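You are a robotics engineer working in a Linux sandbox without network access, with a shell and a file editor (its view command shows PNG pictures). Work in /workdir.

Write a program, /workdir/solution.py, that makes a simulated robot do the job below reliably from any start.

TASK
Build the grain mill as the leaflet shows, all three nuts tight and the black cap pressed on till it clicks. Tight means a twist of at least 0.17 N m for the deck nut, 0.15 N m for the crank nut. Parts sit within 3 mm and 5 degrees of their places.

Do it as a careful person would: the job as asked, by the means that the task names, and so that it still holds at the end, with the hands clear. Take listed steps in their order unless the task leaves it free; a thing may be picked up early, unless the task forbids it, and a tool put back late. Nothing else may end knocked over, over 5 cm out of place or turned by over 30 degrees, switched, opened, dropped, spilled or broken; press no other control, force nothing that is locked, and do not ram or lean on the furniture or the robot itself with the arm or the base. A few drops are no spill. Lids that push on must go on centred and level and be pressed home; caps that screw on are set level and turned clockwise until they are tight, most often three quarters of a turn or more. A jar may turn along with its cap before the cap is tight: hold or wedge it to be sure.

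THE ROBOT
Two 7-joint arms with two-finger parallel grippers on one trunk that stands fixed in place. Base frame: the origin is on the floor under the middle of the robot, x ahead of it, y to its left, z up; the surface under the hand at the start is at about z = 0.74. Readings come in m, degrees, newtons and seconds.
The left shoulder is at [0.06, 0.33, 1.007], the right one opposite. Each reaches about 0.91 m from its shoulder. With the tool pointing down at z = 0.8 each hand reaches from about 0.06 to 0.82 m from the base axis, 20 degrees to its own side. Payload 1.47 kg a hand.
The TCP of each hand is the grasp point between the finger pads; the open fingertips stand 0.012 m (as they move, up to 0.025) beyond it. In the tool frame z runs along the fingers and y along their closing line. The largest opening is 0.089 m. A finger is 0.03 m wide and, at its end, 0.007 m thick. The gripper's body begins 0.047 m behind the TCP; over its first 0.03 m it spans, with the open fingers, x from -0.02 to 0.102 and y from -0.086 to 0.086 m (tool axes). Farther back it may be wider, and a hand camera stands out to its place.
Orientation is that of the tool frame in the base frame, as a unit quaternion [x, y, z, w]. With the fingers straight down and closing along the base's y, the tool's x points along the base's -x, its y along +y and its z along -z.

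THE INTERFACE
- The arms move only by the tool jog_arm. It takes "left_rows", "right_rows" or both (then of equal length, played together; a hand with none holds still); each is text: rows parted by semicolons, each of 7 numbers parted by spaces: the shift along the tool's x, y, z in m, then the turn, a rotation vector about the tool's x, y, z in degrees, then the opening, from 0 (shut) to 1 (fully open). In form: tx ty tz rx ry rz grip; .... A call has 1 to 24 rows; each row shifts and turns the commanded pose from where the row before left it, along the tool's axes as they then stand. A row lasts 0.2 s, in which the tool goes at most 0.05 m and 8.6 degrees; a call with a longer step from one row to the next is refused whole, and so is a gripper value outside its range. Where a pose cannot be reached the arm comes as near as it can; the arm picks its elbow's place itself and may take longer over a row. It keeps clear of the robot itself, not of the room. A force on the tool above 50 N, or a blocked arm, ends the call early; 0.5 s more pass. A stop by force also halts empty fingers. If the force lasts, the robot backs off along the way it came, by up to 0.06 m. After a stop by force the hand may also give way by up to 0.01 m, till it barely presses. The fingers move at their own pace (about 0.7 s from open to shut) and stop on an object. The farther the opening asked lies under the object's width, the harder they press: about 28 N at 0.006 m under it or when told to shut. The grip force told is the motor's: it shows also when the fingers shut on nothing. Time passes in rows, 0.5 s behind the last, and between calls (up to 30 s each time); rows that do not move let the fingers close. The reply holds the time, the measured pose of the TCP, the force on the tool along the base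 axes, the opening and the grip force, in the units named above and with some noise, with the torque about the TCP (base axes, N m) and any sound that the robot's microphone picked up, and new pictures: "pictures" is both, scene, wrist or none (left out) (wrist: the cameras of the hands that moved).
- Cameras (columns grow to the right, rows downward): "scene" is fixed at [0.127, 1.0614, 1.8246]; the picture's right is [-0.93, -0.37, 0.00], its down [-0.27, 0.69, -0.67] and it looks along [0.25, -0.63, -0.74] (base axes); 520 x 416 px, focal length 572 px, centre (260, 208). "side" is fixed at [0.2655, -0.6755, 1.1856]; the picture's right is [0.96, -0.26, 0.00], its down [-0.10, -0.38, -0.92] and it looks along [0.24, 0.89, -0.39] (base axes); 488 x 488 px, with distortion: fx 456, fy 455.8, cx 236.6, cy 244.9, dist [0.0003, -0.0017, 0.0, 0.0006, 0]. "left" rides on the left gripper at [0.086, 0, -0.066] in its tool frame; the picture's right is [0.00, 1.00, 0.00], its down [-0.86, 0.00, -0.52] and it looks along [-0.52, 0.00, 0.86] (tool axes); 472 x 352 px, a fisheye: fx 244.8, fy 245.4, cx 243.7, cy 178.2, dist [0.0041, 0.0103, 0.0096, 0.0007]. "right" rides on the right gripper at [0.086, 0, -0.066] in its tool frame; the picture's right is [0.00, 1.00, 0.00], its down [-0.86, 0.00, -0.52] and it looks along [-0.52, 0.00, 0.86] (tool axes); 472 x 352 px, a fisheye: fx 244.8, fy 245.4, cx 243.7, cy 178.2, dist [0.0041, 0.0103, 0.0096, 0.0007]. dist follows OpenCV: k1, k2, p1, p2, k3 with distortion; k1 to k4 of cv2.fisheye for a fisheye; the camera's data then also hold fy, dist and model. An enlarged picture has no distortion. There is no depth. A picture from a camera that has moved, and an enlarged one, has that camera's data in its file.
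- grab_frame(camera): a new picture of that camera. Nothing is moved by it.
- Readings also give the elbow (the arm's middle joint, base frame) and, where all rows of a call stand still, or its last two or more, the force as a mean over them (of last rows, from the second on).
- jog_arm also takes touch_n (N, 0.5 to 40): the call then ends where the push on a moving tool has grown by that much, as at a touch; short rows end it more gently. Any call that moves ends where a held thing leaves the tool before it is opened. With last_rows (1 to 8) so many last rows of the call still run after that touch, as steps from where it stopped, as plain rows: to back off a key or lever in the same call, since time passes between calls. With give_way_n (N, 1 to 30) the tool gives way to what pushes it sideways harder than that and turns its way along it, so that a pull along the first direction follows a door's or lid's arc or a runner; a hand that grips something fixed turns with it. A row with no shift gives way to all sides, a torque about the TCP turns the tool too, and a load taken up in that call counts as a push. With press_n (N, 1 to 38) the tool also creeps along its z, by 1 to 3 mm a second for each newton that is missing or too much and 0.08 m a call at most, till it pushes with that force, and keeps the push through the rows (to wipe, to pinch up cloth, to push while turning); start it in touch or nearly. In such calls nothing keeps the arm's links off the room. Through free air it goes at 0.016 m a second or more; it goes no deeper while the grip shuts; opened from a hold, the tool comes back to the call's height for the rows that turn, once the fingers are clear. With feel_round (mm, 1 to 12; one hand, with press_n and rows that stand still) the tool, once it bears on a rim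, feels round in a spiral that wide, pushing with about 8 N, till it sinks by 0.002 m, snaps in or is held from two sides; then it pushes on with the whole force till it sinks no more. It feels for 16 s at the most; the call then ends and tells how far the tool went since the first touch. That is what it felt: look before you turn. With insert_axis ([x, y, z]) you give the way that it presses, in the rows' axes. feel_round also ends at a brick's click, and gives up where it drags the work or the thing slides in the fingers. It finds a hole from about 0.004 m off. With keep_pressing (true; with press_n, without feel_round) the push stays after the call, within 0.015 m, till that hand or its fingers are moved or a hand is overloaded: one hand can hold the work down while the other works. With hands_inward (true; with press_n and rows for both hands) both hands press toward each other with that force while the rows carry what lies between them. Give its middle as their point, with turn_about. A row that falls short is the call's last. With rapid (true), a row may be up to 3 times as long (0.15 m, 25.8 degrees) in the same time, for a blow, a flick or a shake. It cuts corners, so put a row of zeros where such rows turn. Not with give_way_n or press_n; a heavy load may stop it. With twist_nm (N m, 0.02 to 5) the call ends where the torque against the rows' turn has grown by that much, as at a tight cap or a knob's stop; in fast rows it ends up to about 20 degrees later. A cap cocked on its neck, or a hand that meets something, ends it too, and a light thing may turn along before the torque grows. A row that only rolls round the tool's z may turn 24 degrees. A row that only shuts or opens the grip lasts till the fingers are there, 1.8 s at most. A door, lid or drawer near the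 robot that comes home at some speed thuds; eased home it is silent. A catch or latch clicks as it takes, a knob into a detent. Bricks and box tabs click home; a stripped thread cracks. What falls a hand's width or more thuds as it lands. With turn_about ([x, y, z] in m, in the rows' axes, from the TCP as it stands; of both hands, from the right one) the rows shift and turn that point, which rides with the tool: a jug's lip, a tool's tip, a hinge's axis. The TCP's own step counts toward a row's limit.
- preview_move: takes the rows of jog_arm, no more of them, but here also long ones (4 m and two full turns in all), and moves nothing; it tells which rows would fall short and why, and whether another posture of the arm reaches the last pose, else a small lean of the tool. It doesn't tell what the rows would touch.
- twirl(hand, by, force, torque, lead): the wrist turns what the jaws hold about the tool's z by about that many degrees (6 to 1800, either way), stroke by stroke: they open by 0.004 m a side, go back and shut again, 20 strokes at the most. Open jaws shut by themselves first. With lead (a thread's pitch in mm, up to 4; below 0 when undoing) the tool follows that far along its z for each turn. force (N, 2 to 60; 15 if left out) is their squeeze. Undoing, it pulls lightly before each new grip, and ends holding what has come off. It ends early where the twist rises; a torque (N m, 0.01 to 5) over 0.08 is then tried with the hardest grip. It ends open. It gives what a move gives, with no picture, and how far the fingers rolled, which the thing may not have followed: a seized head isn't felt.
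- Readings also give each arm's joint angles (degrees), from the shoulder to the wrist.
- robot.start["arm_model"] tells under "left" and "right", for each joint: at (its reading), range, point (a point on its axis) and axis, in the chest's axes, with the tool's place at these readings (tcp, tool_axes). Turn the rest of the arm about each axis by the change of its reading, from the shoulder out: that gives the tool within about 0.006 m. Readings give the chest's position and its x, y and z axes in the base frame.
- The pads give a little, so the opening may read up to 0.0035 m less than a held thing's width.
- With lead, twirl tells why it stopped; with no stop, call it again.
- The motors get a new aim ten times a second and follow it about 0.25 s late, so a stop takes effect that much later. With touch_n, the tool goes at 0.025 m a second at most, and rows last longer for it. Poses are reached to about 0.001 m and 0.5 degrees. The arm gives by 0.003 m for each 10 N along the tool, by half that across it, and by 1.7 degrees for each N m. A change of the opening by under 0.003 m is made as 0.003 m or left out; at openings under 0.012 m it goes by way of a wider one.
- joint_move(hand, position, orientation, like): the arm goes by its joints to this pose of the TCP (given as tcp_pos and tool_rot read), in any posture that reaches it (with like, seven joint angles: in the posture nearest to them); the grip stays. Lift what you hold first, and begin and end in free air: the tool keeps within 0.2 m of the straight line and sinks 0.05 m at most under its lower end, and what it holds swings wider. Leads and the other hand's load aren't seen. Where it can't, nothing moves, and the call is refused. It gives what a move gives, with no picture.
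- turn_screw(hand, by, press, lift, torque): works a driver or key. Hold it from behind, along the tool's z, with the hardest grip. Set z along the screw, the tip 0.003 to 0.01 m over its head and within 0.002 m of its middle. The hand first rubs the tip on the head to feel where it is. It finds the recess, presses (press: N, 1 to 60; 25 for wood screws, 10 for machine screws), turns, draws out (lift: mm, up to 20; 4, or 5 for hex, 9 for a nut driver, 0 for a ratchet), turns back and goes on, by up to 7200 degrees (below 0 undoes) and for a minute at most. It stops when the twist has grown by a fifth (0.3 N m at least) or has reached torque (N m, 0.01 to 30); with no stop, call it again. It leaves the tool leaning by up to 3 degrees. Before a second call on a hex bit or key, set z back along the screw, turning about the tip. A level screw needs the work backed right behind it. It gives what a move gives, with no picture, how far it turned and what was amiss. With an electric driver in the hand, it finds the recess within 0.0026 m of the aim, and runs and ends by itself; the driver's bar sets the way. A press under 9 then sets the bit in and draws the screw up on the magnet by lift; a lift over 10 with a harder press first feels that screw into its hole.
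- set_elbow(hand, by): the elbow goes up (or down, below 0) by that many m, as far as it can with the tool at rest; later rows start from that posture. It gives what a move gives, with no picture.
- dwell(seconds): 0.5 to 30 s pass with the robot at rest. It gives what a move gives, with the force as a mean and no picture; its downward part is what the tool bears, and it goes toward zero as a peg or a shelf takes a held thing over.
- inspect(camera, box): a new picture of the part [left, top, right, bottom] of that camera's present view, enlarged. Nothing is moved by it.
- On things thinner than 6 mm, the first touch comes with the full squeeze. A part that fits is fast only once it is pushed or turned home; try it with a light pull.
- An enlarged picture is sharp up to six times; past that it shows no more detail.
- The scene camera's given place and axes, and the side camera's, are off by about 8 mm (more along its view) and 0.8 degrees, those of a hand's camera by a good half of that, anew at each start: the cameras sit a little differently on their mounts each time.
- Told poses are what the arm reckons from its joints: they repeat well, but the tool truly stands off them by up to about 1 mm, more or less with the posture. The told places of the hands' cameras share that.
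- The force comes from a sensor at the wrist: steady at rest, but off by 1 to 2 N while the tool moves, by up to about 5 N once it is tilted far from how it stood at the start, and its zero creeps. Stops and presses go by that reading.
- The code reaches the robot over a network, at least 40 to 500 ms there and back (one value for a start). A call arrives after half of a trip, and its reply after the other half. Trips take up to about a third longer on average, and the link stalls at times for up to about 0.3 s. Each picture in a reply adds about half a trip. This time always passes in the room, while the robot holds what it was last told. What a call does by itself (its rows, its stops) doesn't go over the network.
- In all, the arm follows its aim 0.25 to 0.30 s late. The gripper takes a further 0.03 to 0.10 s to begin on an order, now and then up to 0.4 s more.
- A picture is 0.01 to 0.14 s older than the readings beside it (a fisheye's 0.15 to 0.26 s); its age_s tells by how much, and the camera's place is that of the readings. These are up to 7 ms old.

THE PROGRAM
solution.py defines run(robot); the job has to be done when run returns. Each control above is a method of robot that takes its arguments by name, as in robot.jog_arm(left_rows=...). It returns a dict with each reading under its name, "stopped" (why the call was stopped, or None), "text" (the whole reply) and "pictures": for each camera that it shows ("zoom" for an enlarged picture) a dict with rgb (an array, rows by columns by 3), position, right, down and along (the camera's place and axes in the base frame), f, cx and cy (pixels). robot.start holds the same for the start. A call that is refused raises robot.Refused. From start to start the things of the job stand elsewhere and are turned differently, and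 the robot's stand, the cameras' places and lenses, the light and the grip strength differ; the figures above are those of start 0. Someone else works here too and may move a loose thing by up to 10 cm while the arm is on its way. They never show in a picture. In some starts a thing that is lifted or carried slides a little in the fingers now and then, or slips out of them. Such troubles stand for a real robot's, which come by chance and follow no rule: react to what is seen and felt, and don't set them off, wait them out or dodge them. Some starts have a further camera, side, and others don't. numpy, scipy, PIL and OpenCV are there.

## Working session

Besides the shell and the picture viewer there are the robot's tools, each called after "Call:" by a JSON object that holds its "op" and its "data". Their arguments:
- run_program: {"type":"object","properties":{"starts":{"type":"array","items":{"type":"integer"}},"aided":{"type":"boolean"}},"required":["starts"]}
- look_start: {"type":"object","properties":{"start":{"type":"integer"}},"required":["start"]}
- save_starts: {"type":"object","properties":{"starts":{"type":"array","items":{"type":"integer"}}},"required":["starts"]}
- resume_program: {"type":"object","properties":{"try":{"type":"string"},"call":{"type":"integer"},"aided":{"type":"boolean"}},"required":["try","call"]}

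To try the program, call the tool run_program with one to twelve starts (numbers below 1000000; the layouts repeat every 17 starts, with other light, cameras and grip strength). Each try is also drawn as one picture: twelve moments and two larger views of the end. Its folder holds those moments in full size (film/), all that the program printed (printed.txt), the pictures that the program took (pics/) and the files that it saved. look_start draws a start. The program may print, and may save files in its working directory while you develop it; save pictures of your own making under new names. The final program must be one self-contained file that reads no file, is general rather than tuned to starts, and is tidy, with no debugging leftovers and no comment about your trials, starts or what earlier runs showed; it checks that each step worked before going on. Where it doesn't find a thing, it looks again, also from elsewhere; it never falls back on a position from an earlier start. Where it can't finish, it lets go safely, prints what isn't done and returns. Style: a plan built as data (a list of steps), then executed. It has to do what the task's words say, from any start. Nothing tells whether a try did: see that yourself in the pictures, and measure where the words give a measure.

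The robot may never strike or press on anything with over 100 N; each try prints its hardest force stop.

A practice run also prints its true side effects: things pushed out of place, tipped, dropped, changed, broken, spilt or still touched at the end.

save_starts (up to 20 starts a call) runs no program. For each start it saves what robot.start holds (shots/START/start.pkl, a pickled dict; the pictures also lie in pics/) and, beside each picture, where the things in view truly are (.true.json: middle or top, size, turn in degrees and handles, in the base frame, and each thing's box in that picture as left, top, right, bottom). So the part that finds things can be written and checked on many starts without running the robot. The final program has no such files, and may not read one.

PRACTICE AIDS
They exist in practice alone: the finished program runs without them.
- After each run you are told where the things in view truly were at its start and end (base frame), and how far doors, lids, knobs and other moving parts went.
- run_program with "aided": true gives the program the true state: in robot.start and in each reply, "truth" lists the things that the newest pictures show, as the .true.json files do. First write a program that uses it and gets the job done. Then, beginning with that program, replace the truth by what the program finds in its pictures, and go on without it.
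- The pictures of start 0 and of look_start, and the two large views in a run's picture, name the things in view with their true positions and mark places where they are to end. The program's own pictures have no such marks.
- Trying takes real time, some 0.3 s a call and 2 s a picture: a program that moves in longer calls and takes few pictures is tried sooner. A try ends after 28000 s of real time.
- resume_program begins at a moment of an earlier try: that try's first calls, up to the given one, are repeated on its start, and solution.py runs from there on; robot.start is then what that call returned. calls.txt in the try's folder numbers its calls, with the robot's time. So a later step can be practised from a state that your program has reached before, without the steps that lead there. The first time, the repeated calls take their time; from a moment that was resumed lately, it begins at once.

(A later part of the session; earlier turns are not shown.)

View /workdir/v/m.png

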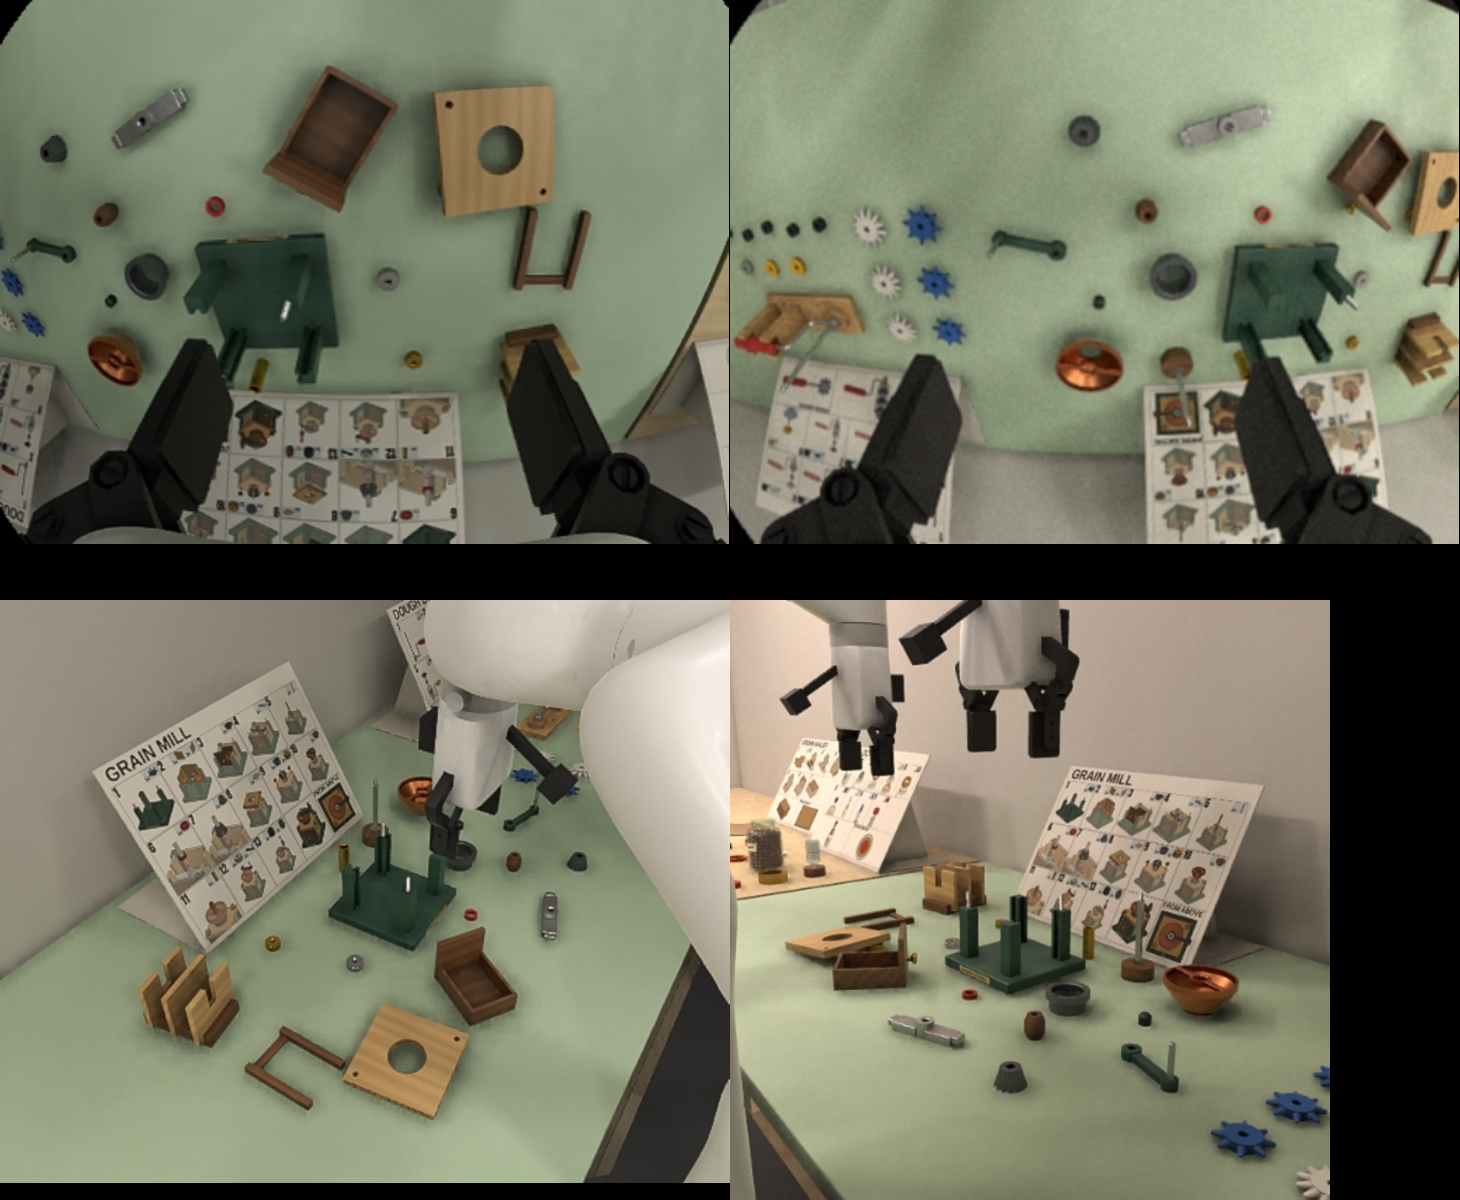

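```bash
cd /workdir && ls && wc -l src/*.py
```

```text
a.txt
b.txt
build.py
cols.pkl
data.py
dev.py
ed.py
err1.json
errs.pkl
exp1.py
exp2.py
fa.pkl
fb.pkl
fitdims.py
lg.sh
log.txt
montage.py
mosaic.py
ov.py
pick.py
pics
runs
shots
showshots.py
solution.py
src
src_041
start0
stats.py
t1.py
t_cal.py
t_choose.py
t_col.py
t_dbg.py
t_deck.py
t_find.py
t_find2.py
t_reach.py
t_s8.py
t_slide.py
t_x.py
v
x1.py
x2.py
x3.py
  240 src/a_geometry.py
  108 src/b_parts.py
  233 src/c_vision.py
  155 src/d_find.py
  221 src/e_arm.py
  128 src/f_plan.py
  226 src/g_bench.py
  497 src/h_work.py
  178 src/i_finish.py
   43 src/j_run.py
 2029 total
```

```bash
cd /workdir && cat src/g_bench.py
```

```text
# ----------------------------------------------------------------------------
# What is where, and the ways between
# ----------------------------------------------------------------------------

TABLE_BODY = Shape([Box((250, 1100), 900, (TABLE - 50, TABLE))], pitch=500), np.eye(4)
SWING_HEIGHT = TABLE + 300
TABLE_SPOTS = [(480, 490), (730, 490), (730, 200), (480, 200), (480, -380), (730, -380), (730, -90), (480, -90)]


@dataclass(eq=False)
class Thing:
    kind: str
    pose: np.ndarray
    origin: np.ndarray = None   # where it was taken up

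    @property
    def shape(self):
        return SHAPES[self.kind]

    @property
    def body(self):
        return self.shape, self.pose

    @property
    def middle(self):
        return apply(self.pose, self.shape.middle)

    @property
    def fallen(self):
        return tilt(self.pose) > 45

    @property
    def grips(self):
        if self.fallen:
            return [min(RIGHTINGS[self.kind], key=lambda righting: abs(righting.tipped - tilt(self.pose)))]
        return GRIPS[self.kind]


def standing(pose):
    return frame((*pose[:2, 3], TABLE), (0, 0, heading(pose)))


class Bench:
    """The things on the table, the mill as far as it is built, and the two arms."""

    def __init__(self, robot):
        self.arms = [Arm(robot, side) for side in ('left', 'right')]
        self.loose, self.mill, self.walls = [], {}, []
        self.missing = []       # things as they were thought to be, when a close look did not find them

    def bodies(self, but=None):
        return [thing.body for thing in (*self.loose, *self.mill.values()) if thing is not but]

    def obstacles(self, but=None):
        return self.bodies(but) + self.walls

    def stock(self, kind):
        """The loose things of this kind, the nearest first."""
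        return sorted((thing for thing in self.loose if thing.kind == kind), key=lambda thing: thing.pose[0, 3])

    # Ways

    def gap(self, arm, tool, opening, reach=12.0):
        """The least gap between the hand, with what it holds, and all else."""
        bodies = hand_bodies(tool, opening)
        if arm.held:
            bodies.append((arm.held.shape, tool @ arm.in_hand))
        other = self.other(arm)
        others = self.obstacles() + hand_bodies(other.pose, other.opening) + [TABLE_BODY]
        return min(clearance(body, others, reach) for body in bodies)

    def travel(self, arm, target, opening=None):
        """Goes up as far as needed, across, and down to the target."""
        opening = arm.opening if opening is None else opening
        arm.aim = start = arm.pose
        room = 22 if arm.held else 15

        def gap(pose):
            return self.gap(arm, pose, max(opening, arm.opening), room + 1)

        ends = [(pose[:3, 3], gap(pose) - 1) for pose in (start, target)]
        tight = min(3, *(least for _, least in ends))

        def wanted(pose):
            return min(room, *(least + 0.2 * norm((pose[:3, 3] - place)[:2]) for place, least in ends))

        for height in np.arange(max(start[2, 3], target[2, 3]), TABLE + 500, 25):
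            corners = [raised(pose, height - pose[2, 3]) for pose in (start, target)]
            across = [arm.within_reach(pose) for pose in corners[:1] + arm.line(*corners, step=30)]
            up, down = arm.line(start, across[0], step=30), arm.line(across[-1], target, step=30)
            if all(gap(pose) >= wanted(pose) for pose in across) and all(gap(pose) >= tight for pose in up + down):
                break
        else:
            raise Trouble('no free way for the hand')
        poses = arm.route(*up, *across[1:], *down, target)
        reason = arm.follow(poses, [opening] * len(poses))
        if reason:
            raise Trouble(f'the arm was stopped on its way: {reason}')

    def swing(self, arm, target):
        """Goes by the joints, high over everything, to above the target. That brings the elbow back up."""
        def high(pose):
            return arm.within_reach(raised(pose, max(SWING_HEIGHT - pose[2, 3], 0)))

        if arm.pose[2, 3] < SWING_HEIGHT - 10:
            self.travel(arm, high(arm.pose))
        arm.unwind(arm.stretched(high(target)))

    def park(self, arm):
        if norm(arm.pose[:3, 3] - arm.parking[:3, 3]) > 5:
            self.swing(arm, arm.parking)

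    def withdraw(self):
        for arm in self.arms:
            self.park(arm)

    def take_turn(self, arm):
        """Gets the other arm out of this one's way."""
        self.park(self.other(arm))

    def get_ready(self, arm, target):
        """Gets the other arm out of the way, and this one into a plain posture for the target."""
        self.take_turn(arm)
        if arm.joints[1] < 0 or not -15 < arm.joints[2] < 60:
            self.swing(arm, target)

    def head_for(self, arm, target, opening=None):
        self.get_ready(arm, target)
        self.travel(arm, target, opening)

    def other(self, arm):
        return self.arms[self.arms[0] is arm]

    def nearer_arm(self, point):
        return self.arms[int(point[1] < 0)]

    # The first look round

    def overview(self, arm, spot, distance=450.0):
        """A picture of the table round this spot, from high above."""
        point = np.array([*spot, TABLE])
        far = norm((point - arm.shoulder)[:2]) > 560
        self.head_for(arm, arm.within_reach(arm.pose_to_see(point, 0, 30 if far else 15, distance, 14)), arm.widest)
        camera = arm.pose @ arm.mount
        square = apply(inverse(camera), point) + 0.445 * distance * np.array([(1, 0, 0), (-1, 0, 0), (0, 1, 0), (0, -1, 0)])
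        return arm.picture(apply(camera, square))

    def survey(self):
        """Looks the table over, finds the base, calibrates both hand cameras on it and finds the parts."""
        views, self.mill = [], {}
        self.withdraw()
        for spot in TABLE_SPOTS:
            arm = self.nearer_arm(spot)
            views.append((arm, self.overview(arm, spot)))
        masks = [paint_masks(view) for _, view in views]
        self.walls = [slab for (_, view), mask in zip(views, masks) for slab in leaflets(view, mask)]
        seen = [sighting for (_, view), mask in zip(views, masks) for sighting in sightings('base', view, mask)]
        if not seen:
            raise Trouble('the base is nowhere to be seen')
        self.mill['base'] = Thing('base', standing(max(seen, key=lambda sighting: sighting.score).pose))
        for arm in reversed(self.arms):
            self.calibrate(arm)
        for arm, view in views:
            view.pose = view.tool @ arm.mount
        self.adopt([sighting for (_, view), mask in zip(views, masks) for kind in STOCK
                    for sighting in sightings(kind, view, mask)], STOCK)

    def calibrate(self, arm):
        self.take_turn(arm)
        base = self.mill['base']
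        views, fits = [], []
        for turn, lean in ((-100, 0), (-45, 25), (45, 25), (100, 0)):
            def cost(choice):
                off_turn, off_lean, above = choice
                tool = arm.pose_to_see(base.middle, arm.azimuth(base.pose) + turn + off_turn, lean + off_lean, 280, above)
                return arm.strain(tool) + abs(off_turn) / 40 + abs(off_lean) / 15 + abs(above - 8) / 20 \
                    + 10 * (tool[2, 3] < TABLE + 195), tool
            choices = itertools.product((-30, -15, 0, 15, 30), (-20, -10, 0, 10, 20, 30), (0, 8, 16))
            self.travel(arm, min(map(cost, choices), key=lambda entry: entry[0])[1])
            view = arm.picture(apply(base.pose, 1.1 * base.shape.corners))
            pose, score = best_shift(*base.body, view, grid(25, 1.2), 3)
            if score > 0.4:
                views.append(view)
                fits.append(fit_edges(base.shape, pose, view, belief([10, 10, 10, 2, 2, 3]), widths=(6, 5, 4, 3, 2, 1.5, 1, 1)))
        if len(fits) < 3:
            raise Trouble('the base is not where it was seen')
        error, pose = solve_mount(views, fits, base.pose)
        arm.mount, base.pose = arm.mount @ error, standing(pose)

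    def search(self, kind):
        """Looks for a thing of this kind: where it was last, and then all over the table."""
        last = next((thing.middle for thing in reversed(self.missing) if thing.kind == kind), self.mill['base'].middle)[:2]
        sought, angles = HOLDERS.get(kind, kind), [0] + [righting.tipped for righting in RIGHTINGS.get(kind, ())]
        self.loose = [thing for thing in self.loose if HOLDERS.get(thing.kind, thing.kind) != sought]
        if sought == 'rack':
            sought = list(RACK_LOADS)[sum(part.kind in HOLDERS for part in self.mill.values())]
        for spot in [last] + sorted(TABLE_SPOTS, key=lambda spot: norm(spot - last)):
            view = self.overview(self.nearer_arm(spot), spot)
            masks = paint_masks(view)
            self.adopt([sighting for tipped in angles for sighting in sightings(sought, view, masks, tipped)
                        if not self.disproved(sighting)], {sought: 1})
            if self.stock(kind):
                return
        self.missing.clear()
        raise Trouble(f'the {kind} is nowhere to be seen')

    def disproved(self, sighting):
        return any(thing.kind == sighting.kind and norm(thing.pose[:3, 3] - sighting.pose[:3, 3]) < 4
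                   and abs(tilt(thing.pose) - tilt(sighting.pose)) < 45 for thing in self.missing)

    def adopt(self, seen, wanted):
        """Takes the best sightings as things, so many of each kind as wanted. Those far from the base count for less."""
        wanted = dict(wanted)

        def worth(sighting):
            away = norm(sighting.pose[:2, 3] - self.mill['base'].pose[:2, 3])
            return sighting.score * math.exp(-(max(away - 400, 0) / 250) ** 2)

        for sighting in sorted(seen, key=worth, reverse=True):
            body = SHAPES[sighting.kind], sighting.pose
            if worth(sighting) > 0.3 and wanted.get(sighting.kind) and not any(overlap(body, other) for other in self.bodies()):
                wanted[sighting.kind] -= 1
                self.loose += [Thing(kind, sighting.pose @ frame(at))
                               for kind, at in MADE_OF.get(sighting.kind, [(sighting.kind, (0, 0, 0))])]
```

```bash
cd /workdir && cat src/h_work.py
```

```text
# ----------------------------------------------------------------------------
# Fetching a part and putting it in its place
# ----------------------------------------------------------------------------

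# How far each part of the mill may stand off where it was thought: shifts, then turns, about its origin.
PLAY = {
    'base': (1, 1, 0.4, 0.05, 0.05, 0.3),
    'deck': (1, 1, 0.4, 0.1, 0.1, 0.4),
    'spindle': (0.4, 0.4, 0.3, 2, 2, 6),
    'ring burr': (0.8, 0.8, 0.3, 0.5, 0.5, 0.01),
    'crank': (1.5, 1.5, 0.4, 1, 1, 6),
}
SOME_PLAY = (0.8, 0.8, 0.3, 0.5, 0.5, 1)

SEATED = 2.5
SWINGS = (-4, 4, -8, 8)
TAB_EDGE = np.array([0, 7.8, 3.9])      # a lower edge of the bridge's tabs

# What is tried in turn on a part that stays on a rim: shifts along x and y, a share of its wiggle, and of its push.
SIDE_STEPS = [(0.38 * math.sqrt(k + 2) * math.cos(2.4 * k), 0.38 * math.sqrt(k + 2) * math.sin(2.4 * k),
               min(k / 6, 1) * math.sin(1.7 * k), 1 + k // 12) for k in range(36)]


@dataclass
class Choice:
    """Which hand takes a part, how, and which way round the part goes in."""
    arm: Arm
    grip: Grip
    hold: np.ndarray            # the tool's pose in the part's frame
    seat: int                   # which of the seats offered
    slide: float


class NotSeen(Trouble):
    def __init__(self, name):
        super().__init__(f'the {name} is not where it should be')
        self.name = name


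class Fitter(Bench):
    landmark = 'base'           # the part that shows best where the mill stands

    # Looking closely

    def look(self, arm, thing, prior, reach, guesses=(), heights=(0,)):
        """Fits the thing to a new picture, near its pose or one of the guesses. Returns None if it is not there."""
        view = arm.picture(np.concatenate([apply(raised(thing.pose, h), thing.shape.sparse) for h in (min(heights), max(heights))]))
        bodies = self.bodies(but=thing)
        if arm.held and arm.held is not thing:
            bodies.append((arm.held.shape, view.tool @ arm.in_hand))
        axes = arm.pose[:3, [0, 2]] if thing is arm.held else np.eye(3)[:, :2]
        fit = find_near(thing.shape, [thing.pose, *guesses], view, prior, bodies, reach, axes, heights)
        return fit.pose if fit.support > 0.35 else None

    def locate(self, arm, thing, reach, any_heading=False):
        """Measures a loose thing anew. If it is gone, it counts as missing."""
        period = 360 if thing.fallen else 90 if thing.kind == 'spindle' else LOOKS.get(thing.kind, (None, 180))[1]
        turns = range(6, 90, 6) if any_heading and period == 90 else (-3, 3, -8, 8) if period else ()
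        spread = {'deck': (8, 8, 8, 6, 6, 5), 'spindle': (4, 4, 0.5, 2, 2, 8)}.get(thing.kind, (8, 8, 0.6, 0.1, 0.1, 8))
        if 'panel' in thing.kind:
            spread = (8, 8, 0.6, 3, 0.2, 3)
        pose = self.look(arm, thing, belief(spread, levelled(thing.pose)), reach,
                         [turned(thing.pose, thing.middle, turn * UP) for turn in turns])
        if pose is None:
            self.loose.remove(thing)
            self.missing.append(thing)
            raise Trouble(f'the {thing.kind} is no longer where it was')
        thing.pose = pose

    def measure_hold(self, arm, swings=()):
        """Measures how the held part sits in the hand. It may have slid down, or swung about the pads. Returns
        whether it was found."""
        arm.rest()
        part, pads = arm.held, apply(arm.pose, (0, 0, finger_reach(arm.width) - 6))
        part.pose = arm.pose @ arm.in_hand
        slides = -np.arange(0, np.clip(apply(part.pose, part.shape.sparse)[:, 2].max() - pads[2] + 10, 6, 24), 1.5)
        pose = self.look(arm, part, belief((1.0, 0.5, 1.0, 1, 2, 1), arm.pose, pads - part.pose[:3, 3]), 1.8,
                         [turned(part.pose, pads, swing * arm.pose[:3, 1]) for swing in swings], slides)
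        if pose is not None:
            part.pose, arm.in_hand = pose, inverse(arm.pose) @ pose
        return pose is not None

    def confirm_hold(self, arm):
        if not self.measure_hold(arm) and not self.measure_hold(arm, SWINGS):
            raise Trouble(f'the {arm.held.kind} is not in the hand as it should be')

    def measure_part(self, arm, name, heights=(0,)):
        """Measures a part of the mill; the landmark takes all the others along."""
        part, guesses = self.mill[name], []
        if name == 'spindle':
            guesses = [part.pose @ spin(z=turn) for turn in (-6, 6, -12, 12)]
        if name == 'crank':                 # it droops till its nut is tight
            guesses = [levelled(part.pose) @ spin(z=turn) @ spin(y=droop) for turn in range(-12, 13, 4) for droop in (0, 6)]
        pose = self.look(arm, part, belief(PLAY.get(name, SOME_PLAY)), 4 if len(heights) == 1 else 2.5, guesses, heights)
        if pose is None:
            raise NotSeen(name)
        if name == self.landmark:
            self.shift_mill(name, pose)
        part.pose = pose

    def viewpoints(self, arm, near, names):
        """Yields poses, well apart, from which the camera sees the landmark and these parts. Those near this one come first."""
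        things, bodies = [self.mill[name] for name in (self.landmark, *names)], self.bodies()
        points = [apply(thing.pose, thing.shape.sparse[::len(thing.shape.sparse) // 100 + 1]) for thing in things]
        tools = [moved(near, apply(spin(z=bearing_of(near)), offset))
                 for offset in itertools.product((0, -40, -80, -120), (0, -70, 70), (0, 40, 80))]
        tools += [arm.pose_to_see(things[-1].middle, arm.azimuth(things[-1].pose) + turn, 20, 240, 15) for turn in (-70, 0, 70)]
        tools = [tool for tool in tools if np.isfinite(arm.strain(tool)) and self.gap(arm, tool, arm.widest, 6) >= 3] or [near]

        def seen(tool, some):
            eye = (tool @ arm.mount)[:3, 3]
            return np.sum(arm.would_see(tool, some) & ~hidden(some, eye, bodies) & (norm(some - eye) < 400))

        counts = np.array([[seen(tool, some) for some in points] for tool in tools])
        away = np.array([norm(change_between(near, tool) * (1, 1, 1, 8, 8, 8)) for tool in tools])
        worth = np.minimum(counts / (counts.max(0) + 1), 0.6).sum(1) - np.minimum(away / 500, 0.5)
        while True:
            best = tools[np.argmax(worth)]
            yield best
            worth -= [norm(tool[:3, 3] - best[:3, 3]) < 60 for tool in tools]

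    def view_mill(self, arm, near, *names, heights=(0,)):
        """Goes to where the landmark and these parts show, and measures them; from elsewhere if one is not seen."""
        for spare, tool in zip((2, 1, 0), self.viewpoints(arm, arm.within_reach(near), names)):
            self.travel(arm, tool, arm.widest)
            self.shift_mill('base', standing(self.mill['base'].pose))
            try:
                for name in dict.fromkeys((self.landmark, *names)):
                    self.measure_part(arm, name, heights if name in names else (0,))
                return
            except NotSeen as not_seen:
                if not spare:
                    raise
                if not_seen.name == 'base':
                    self.find_base(arm)

    def find_base(self, arm):
        """Seeks the base from high above, in case it was moved."""
        view = self.overview(arm, self.mill['base'].middle[:2])
        seen = [sighting for sighting in sightings('base', view, paint_masks(view)) if sighting.score > 0.3]
        if seen:
            self.shift_mill('base', standing(max(seen, key=lambda sighting: sighting.score).pose))

    def shift_mill(self, name, pose):
        change = pose @ inverse(self.mill[name].pose)
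        for part in self.mill.values():
            part.pose = squared(change @ part.pose)

    # Choosing a way

    def seat(self, step, turn):
        return self.mill[step.guide].pose @ frame(step.place, (0, 0, turn))

    def clear_height(self, shape, pose, others, gap=5.0):
        """How far above this pose the shape is clear of the others, from there on up."""
        return next((h + 2 for h in range(150, -1, -2) if clearance((shape, raised(pose, h)), others, gap + 1) < gap), 0)

    def can_take(self, thing, grip, hold):
        others = self.obstacles(but=thing) + [TABLE_BODY]
        opening = min(grip.width + grip.spare, FULL_OPENING)
        return all(clearance(body, others, 5) > (0.3 if height == 0 else 3) and clearance(body, [thing.body], 3) > 0.5
                   for height in (0, 10, 25, 50, 80) for body in hand_bodies(raised(thing.pose @ hold, height), opening))

    def lowest_release(self, thing, tool, grip, hover):
        """How far above this pose the hand has to stop, to come down and open without touching the mill."""
        others = self.obstacles(but=thing)

        def free(height):
            return all(clearance(body, others, 3) > 0.8 for opening in (grip.width, min(grip.width + 6, FULL_OPENING))
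                       for body in hand_bodies(raised(tool, height), opening))

        blocked = next((height for height in range(5 * (hover // 5 + 1), -1, -5) if not free(height)), None)
        return 0 if blocked is None else next((blocked + up for up in range(1, 5) if free(blocked + up)), blocked + 5)

    def choose(self, thing, seats, slide=0.0):
        """The hand and grip that suit both where the part lies and one of the seats, or None."""
        seats = np.array(seats)
        hover = self.clear_height(thing.shape, seats[0], [part.body for part in self.mill.values()])
        options = []
        for arm, grip in itertools.product(self.arms, thing.grips):
            for lean in grip.leans:
                holds = np.array([grip.tool(bearing, lean) for bearing in grip.bearings])
                takes, puts = thing.pose @ holds, seats[:, None] @ holds
                costs = np.maximum(arm.strain(takes), arm.strain(raised(takes, 40))) + grip.cost + lean / 60 \
                    + np.maximum(arm.strain(puts), arm.strain(raised(puts, hover))) \
                    + np.maximum(-arm.outward * thing.pose[1, 3] - 50, 0) / 200 \
                    + (np.abs(arm.posture(takes)[1][6]) + np.abs(arm.posture(puts)[1][6])) / 600
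                options += [(costs[t, b], arm, grip, holds[b], t) for t, b in np.argwhere(np.isfinite(costs))]
        best, best_cost, known = None, np.inf, {}
        for cost, arm, grip, hold, t in sorted(options, key=lambda option: option[0]):
            if cost >= best_cost:
                break
            take, put = ('take', *np.round(hold, 2).flat), ('put', *np.round(seats[t] @ hold, 2).flat)
            if take not in known:
                known[take] = self.can_take(thing, grip, hold)
            if known[take] and put not in known:
                known[put] = self.lowest_release(thing, seats[t] @ hold, grip, hover)
            if known[take] and known[put] <= slide and cost + known[put] / 25 < best_cost:
                best, best_cost = Choice(arm, grip, hold, t, known[put]), cost + known[put] / 25
        return best

    def turns(self, step):
        return step.turns

    def seats(self, step):
        return [self.seat(step, turn) for turn in step.turns]

    def ahead(self, step):
        """The bench as it will be when this step is due."""
        later = copy.copy(self)
        later.loose, later.mill = list(self.loose), dict(self.mill)
        for earlier in itertools.takewhile(lambda earlier: earlier.name != step.name, STEPS):
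            if earlier.name not in later.mill:
                later.loose = [thing for thing in later.loose if thing not in later.stock(earlier.kind)[:1]]
                later.mill[earlier.name] = Thing(earlier.kind, later.seat(earlier, later.turns(earlier)[0]))
        return later

    # Fetching

    def fetch(self, thing, seats, slide=0.0):
        """Takes the thing up in a way that suits one of the seats. Returns the choice."""
        def chosen():
            choice = self.choose(thing, seats, slide)
            if not choice:
                raise Trouble(f'no hand can take the {thing.kind} as it stands')
            return choice

        choice = chosen()
        arm = choice.arm
        tips = apply(thing.pose @ choice.hold, [(s * PAD_HALF_WIDTH, 0, finger_reach(choice.grip.width)) for s in (-1, 1)])
        rise = max(apply(thing.pose, thing.shape.corners)[:, 2].max() - tips[:, 2].min(), 0) + 8
        lookouts = [arm.within_reach(raised(thing.pose @ choice.hold, rise + up) @ shift(z=-back))
                    for up, back in ((15, 50), (40, 20), (65, 0), (90, 0), (120, 0))]
        self.take_turn(arm)
        self.head_for(arm, max(lookouts, key=lambda tool: self.gap(arm, tool, FULL_OPENING, 6)), FULL_OPENING)
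        self.locate(arm, thing, 8, any_heading=True)
        if thing.kind in ('spindle', 'cone burr'):
            choice = chosen()
        self.grasp(thing, choice, rise)
        return choice

    def bare_spots(self, radius):
        """Yields spots of the table that are bare this far round, the handiest first."""
        for middle in (0, 250, -250):
            view = self.overview(self.nearer_arm((470, middle)), (470, middle))
            bare = paint_masks(view)['table']
            for spot in sorted(itertools.product(range(350, 600, 20), range(middle - 160, middle + 161, 20)),
                               key=lambda spot: math.hypot(spot[0] - 440, spot[1] / 2)):
                angles = 2 * np.pi * samples(16)
                ring = view.project(np.array([*spot, TABLE]) + radius * np.stack([np.cos(angles), np.sin(angles), 0 * angles], 1))
                if view.shows(ring).all() and bare[patch_of(view, ring) > 0].mean() > 0.98:
                    yield spot

    def relay(self, step, thing):
        """Stands the thing on a bare spot from which a hand can take it to its place when its step is due."""
        later, rest, ways = self.ahead(step), np.eye(4), [thing.pose]
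        if thing.fallen:
            righting, = thing.grips
            rest = resting(thing.shape, righting.left_tipped)
            ways += [turned(thing.pose, thing.middle, 180 * UP)] * righting.either_end
        for spot in self.bare_spots(thing.shape.radius + 30):
            places = [frame((*spot, TABLE), (0, 0, turn)) for turn in range(0, 360, 45)]
            for thing.pose in ways:
                if self.choose(thing, [place @ rest for place in places]):
                    handy = [place for place in places if later.choose(Thing(thing.kind, place), later.seats(step), step.slide)]
                    if handy and self.choose(thing, [place @ rest for place in handy]):
                        choice = self.fetch(thing, [place @ rest for place in handy])
                        self.set_down(choice.arm, handy[choice.seat] @ rest)
                        thing.pose = handy[choice.seat]
                        return
        raise Trouble(f'no hand can take the {thing.kind} to its place')

    def bring_forward(self):
        """Moves the parts that the growing mill would shut in."""
        for step in STEPS:
            later = self.ahead(step)
            for thing in later.stock(step.kind)[:1]:
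                if not later.choose(thing, [thing.pose], np.inf) and self.choose(thing, [thing.pose], np.inf):
                    self.relay(step, thing)

    def set_down(self, arm, seat):
        """Puts the held thing on the table, or back into its rack or stand."""
        thing = arm.held

        def above():
            return raised(seat, self.clear_height(thing.shape, seat, self.bodies()) + 15) @ inverse(arm.in_hand)

        self.travel(arm, arm.within_reach(above()))
        self.measure_hold(arm, SWINGS)
        arm.settle(above())
        if thing.kind in HOLDERS:
            self.work_in(arm, seat, 0)
        else:
            arm.move(raised(seat, -6) @ inverse(arm.in_hand), step=3, touch_n=6)
        thing.pose = seat
        self.release(arm)
        self.loose.append(thing)
        self.back_off(arm)

    def grasp(self, thing, choice, rise):
        arm, grip = choice.arm, choice.grip
        self.take_turn(arm)
        self.travel(arm, raised(thing.pose @ choice.hold, rise), min(grip.width + grip.spare, FULL_OPENING))
        self.locate(arm, thing, 4)
        take = thing.pose @ choice.hold
        arm.settle(raised(take, rise))
        if arm.move(raised(arm.aim, -rise), step=10, touch_n=5):
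            raise Trouble(f'the fingers met something on their way to the {thing.kind}')
        arm.jaws(max(grip.width - 10, 0))
        if abs(arm.width + 1.5 - grip.width) > 4:
            raise Trouble(f'the fingers missed the {thing.kind}')
        self.loose.remove(thing)
        thing.origin = thing.pose
        arm.held, arm.in_hand, arm.held_width = thing, inverse(arm.pose) @ thing.pose, arm.width
        lift = max(self.clear_height(thing.shape, thing.pose, self.bodies()) + 15, 30)
        arm.move(raised(arm.aim, 30), step=8)
        if lift > 30:
            self.travel(arm, arm.within_reach(raised(take, lift)))
        self.confirm_hold(arm)

    # Placing

    def stages(self, step, choice):
        """The seats that the part is to be in line with on its way down, each with the height where that ends."""
        seat, end = self.seats(step)[choice.seat], choice.slide + step.short
        if not step.through:
            return [(seat, end)]
        name, height = step.through
        return [(seat, height), (frame((*self.mill[name].pose[:2, 3], seat[2, 3]), (0, 0, heading(seat))), end)]

    def line_up(self, step, choice):
        """Brings the held part straight above its place, and down to just over its guide."""
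        arm = choice.arm

        def above(gap, extra):
            seat = self.seats(step)[choice.seat]
            height = self.clear_height(arm.held.shape, seat, [part.body for part in self.mill.values()], gap)
            return seat @ shift(z=height + extra) @ inverse(arm.in_hand)

        self.view_mill(arm, above(5, 15), step.guide, *step.through[:1])
        self.travel(arm, arm.within_reach(above(5, 10)))
        self.confirm_hold(arm)
        if not arm.move(above(5, 0), above(1.3, 3), step=8, touch_n=5):
            arm.settle(above(1.3, 3))

    def offset_from(self, arm, seat):
        """Where the held part is, in the frame of its place."""
        return (inverse(seat) @ arm.pose @ arm.in_hand)[:3, 3]

    def lower(self, arm, seat, height, push, first=()):
        """Lowers the held part along the seat's axis to this height, or till it touches. Returns whether it did."""
        start = first[-1] if first else arm.aim
        way = height - (inverse(seat) @ (start if first else arm.pose) @ arm.in_hand)[2, 3]
        return arm.move(*first, moved(start, seat[:3, 2] * way), step=min(0.6 * push, 3), touch_n=push) is not None

    def hook_in(self, arm, seat, mouth, push):
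        """Rolls the bridge so that an edge of each tab dips into its notch, brings that edge to the side and levels it."""
        def tool(along, aside, height, roll):
            return seat @ moved(turned(np.eye(4), TAB_EDGE, (-roll, 0, 0)), (along, aside, mouth + height)) @ inverse(arm.in_hand)

        for along in (0, 0.8, -0.8, 1.6, -1.6):
            arm.move(raised(arm.aim, 3), tool(along, -1.5, 9, 10), step=6)
            arm.move(tool(along, -1.5, -2.2, 10), step=1.8, touch_n=push)
            along, _, height = self.offset_from(arm, seat)
            if height < mouth + 2.5:
                return arm.move(*(tool(along, *pose) for pose in ((1.5, -1.8, 10), (1.5, -1.8, 0), (1.5, -4, 0), (0.3, -7, 0))),
                                step=1.5, touch_n=25)
            self.measure_hold(arm, SWINGS)

    def work_in(self, arm, seat, height, push=Step.push, wiggle=Step.wiggle):
        """Lowers the held part to this height. At each stop the hand first gives way to the guide. Where the part
        stays on a rim, the hand looks whether it has slid, and tries again a little to each side in turn.
        Returns whether it went in."""
        rim, last, centre, tries, first, harder = np.inf, np.inf, seat, None, (), 1
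        for _ in range(3 * len(SIDE_STEPS)):
            touched = self.lower(arm, seat, height or -6, harder * push, first)
            before, last, first = last, self.offset_from(arm, seat)[2], ()
            if last < height + SEATED:
                return True
            if touched and last < before - 1:
                continue
            if abs(last - rim) > 2.5:
                tries = None
            if tries is None or len(tries) % 6 == 0:
                self.measure_hold(arm, SWINGS)
                x, y, rim = self.offset_from(arm, seat)
                if rim < height + SEATED:
                    return True
                if tries is None:
                    centre, tries = seat @ shift(x / 2, y / 2), list(SIDE_STEPS)
            if not tries:
                break
            x, y, turn, harder = tries.pop(0)
            aside = centre @ frame((x, y, rim + 2.5), (0, 0, turn * wiggle)) @ inverse(arm.in_hand)
            first = moved(arm.aim, 2.5 * seat[:3, 2]), aside, aside
        return False

    def insert(self, step, choice):
        arm = choice.arm
        self.line_up(step, choice)
        for count, (seat, height) in enumerate(self.stages(step, choice)):
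            if count:
                arm.settle(seat @ shift(z=self.offset_from(arm, seat)[2]) @ inverse(arm.in_hand))
            if step.hook:
                self.hook_in(arm, seat, step.hook, step.push)
            if not self.work_in(arm, seat, height, step.push, step.wiggle):
                raise Trouble(f'the {step.name} does not go in')
        if step.nudge:
            arm.move(moved(arm.aim, step.nudge * self.mill[step.guide].pose[:3, 0]), step=1, touch_n=4)

    def release(self, arm):
        arm.held = arm.dropped = None
        arm.jaws(arm.held_width + 7)

    def back_off(self, arm):
        """Takes the hand, with what it holds, clear of all else: upward, or backward if it points sideways."""
        way = UP if arm.pose[2, 2] < -0.55 else -arm.pose[:3, 2]
        length = next((s for s in range(10, 200, 5) if self.gap(arm, moved(arm.aim, s * way), arm.opening, 12) > 8), 100)
        arm.move(arm.within_reach(moved(arm.aim, length * way)), step=15)

    def check(self, step, short):
        """Looks whether the part sits in its place, or so far above it. One that is gone or stuck is taken off the mill."""
        part, level = self.mill[step.name], self.seat(step, 0)[2, 3]
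        arm = min(self.arms, key=lambda arm: norm(arm.pose[:3, 3] - part.middle))
        part.pose = raised(part.pose, level - part.pose[2, 3])
        self.take_turn(arm)
        try:
            self.view_mill(arm, raised(arm.pose, 20), step.name, heights=np.arange(0, step.slide + 12, 2.0))
        except NotSeen as not_seen:
            if not_seen.name == step.name:
                self.missing.append(self.mill.pop(step.name))
            raise
        if part.pose[2, 3] - self.seat(step, 0)[2, 3] > short + SEATED:
            if not step.finish:
                self.loose.append(self.mill.pop(step.name))
            raise Trouble(f'the {step.name} is not all the way down')

    def place(self, step):
        """Fetches the step's part and puts it in its place."""
        step = replace(step, turns=self.turns(step))
        if not self.stock(step.kind):
            self.search(step.kind)
        things = self.stock(step.kind)
        thing = next((thing for thing in things if not thing.fallen and self.choose(thing, self.seats(step), step.slide)), None)
        if not thing:
            thing = things[0]
            self.relay(step, thing)
        choice = self.fetch(thing, self.seats(step), step.slide)
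        arm = choice.arm
        try:
            self.insert(step, choice)
        except Dropped:
            if norm(self.offset_from(arm, self.seat(step, 0))[:2]) > 4:
                raise
        self.release(arm)
        thing.pose, self.mill[step.name] = self.seats(step)[0], thing
        self.back_off(arm)

    def fit(self, step):
        """Does a step of the leaflet, or what is left of it."""
        if step.name not in self.mill:
            self.place(step)
        self.check(step, step.short)
        if step.finish:
            getattr(self, step.finish)(step)
            self.check(step, 0)
        if step.name == 'deck':
            self.landmark = step.name

    # After a trouble

    def write_off(self, arm):
        """Notes that the part has fallen. It is sought where it came from first, if the hand is still there."""
        thing = arm.dropped
        thing.pose = arm.pose @ arm.in_hand
        if norm((thing.pose - thing.origin)[:2, 3]) < 10:
            thing.pose = thing.origin
            self.loose.append(thing)
        else:
            self.missing.append(thing)
        self.release(arm)

    def clear_hands(self):
        """Leaves both hands empty, open and clear of everything."""
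        for arm in self.arms:
            arm.aim = arm.pose
            if arm.dropped:
                self.write_off(arm)
            elif arm.held:
                self.back_off(arm)
                self.set_down(arm, arm.held.origin)
            elif arm.opening < max(arm.width - 2, 15):
                arm.jaws(arm.width + 8)
            if self.gap(arm, arm.pose, arm.opening, 12) < 8:
                self.back_off(arm)
```

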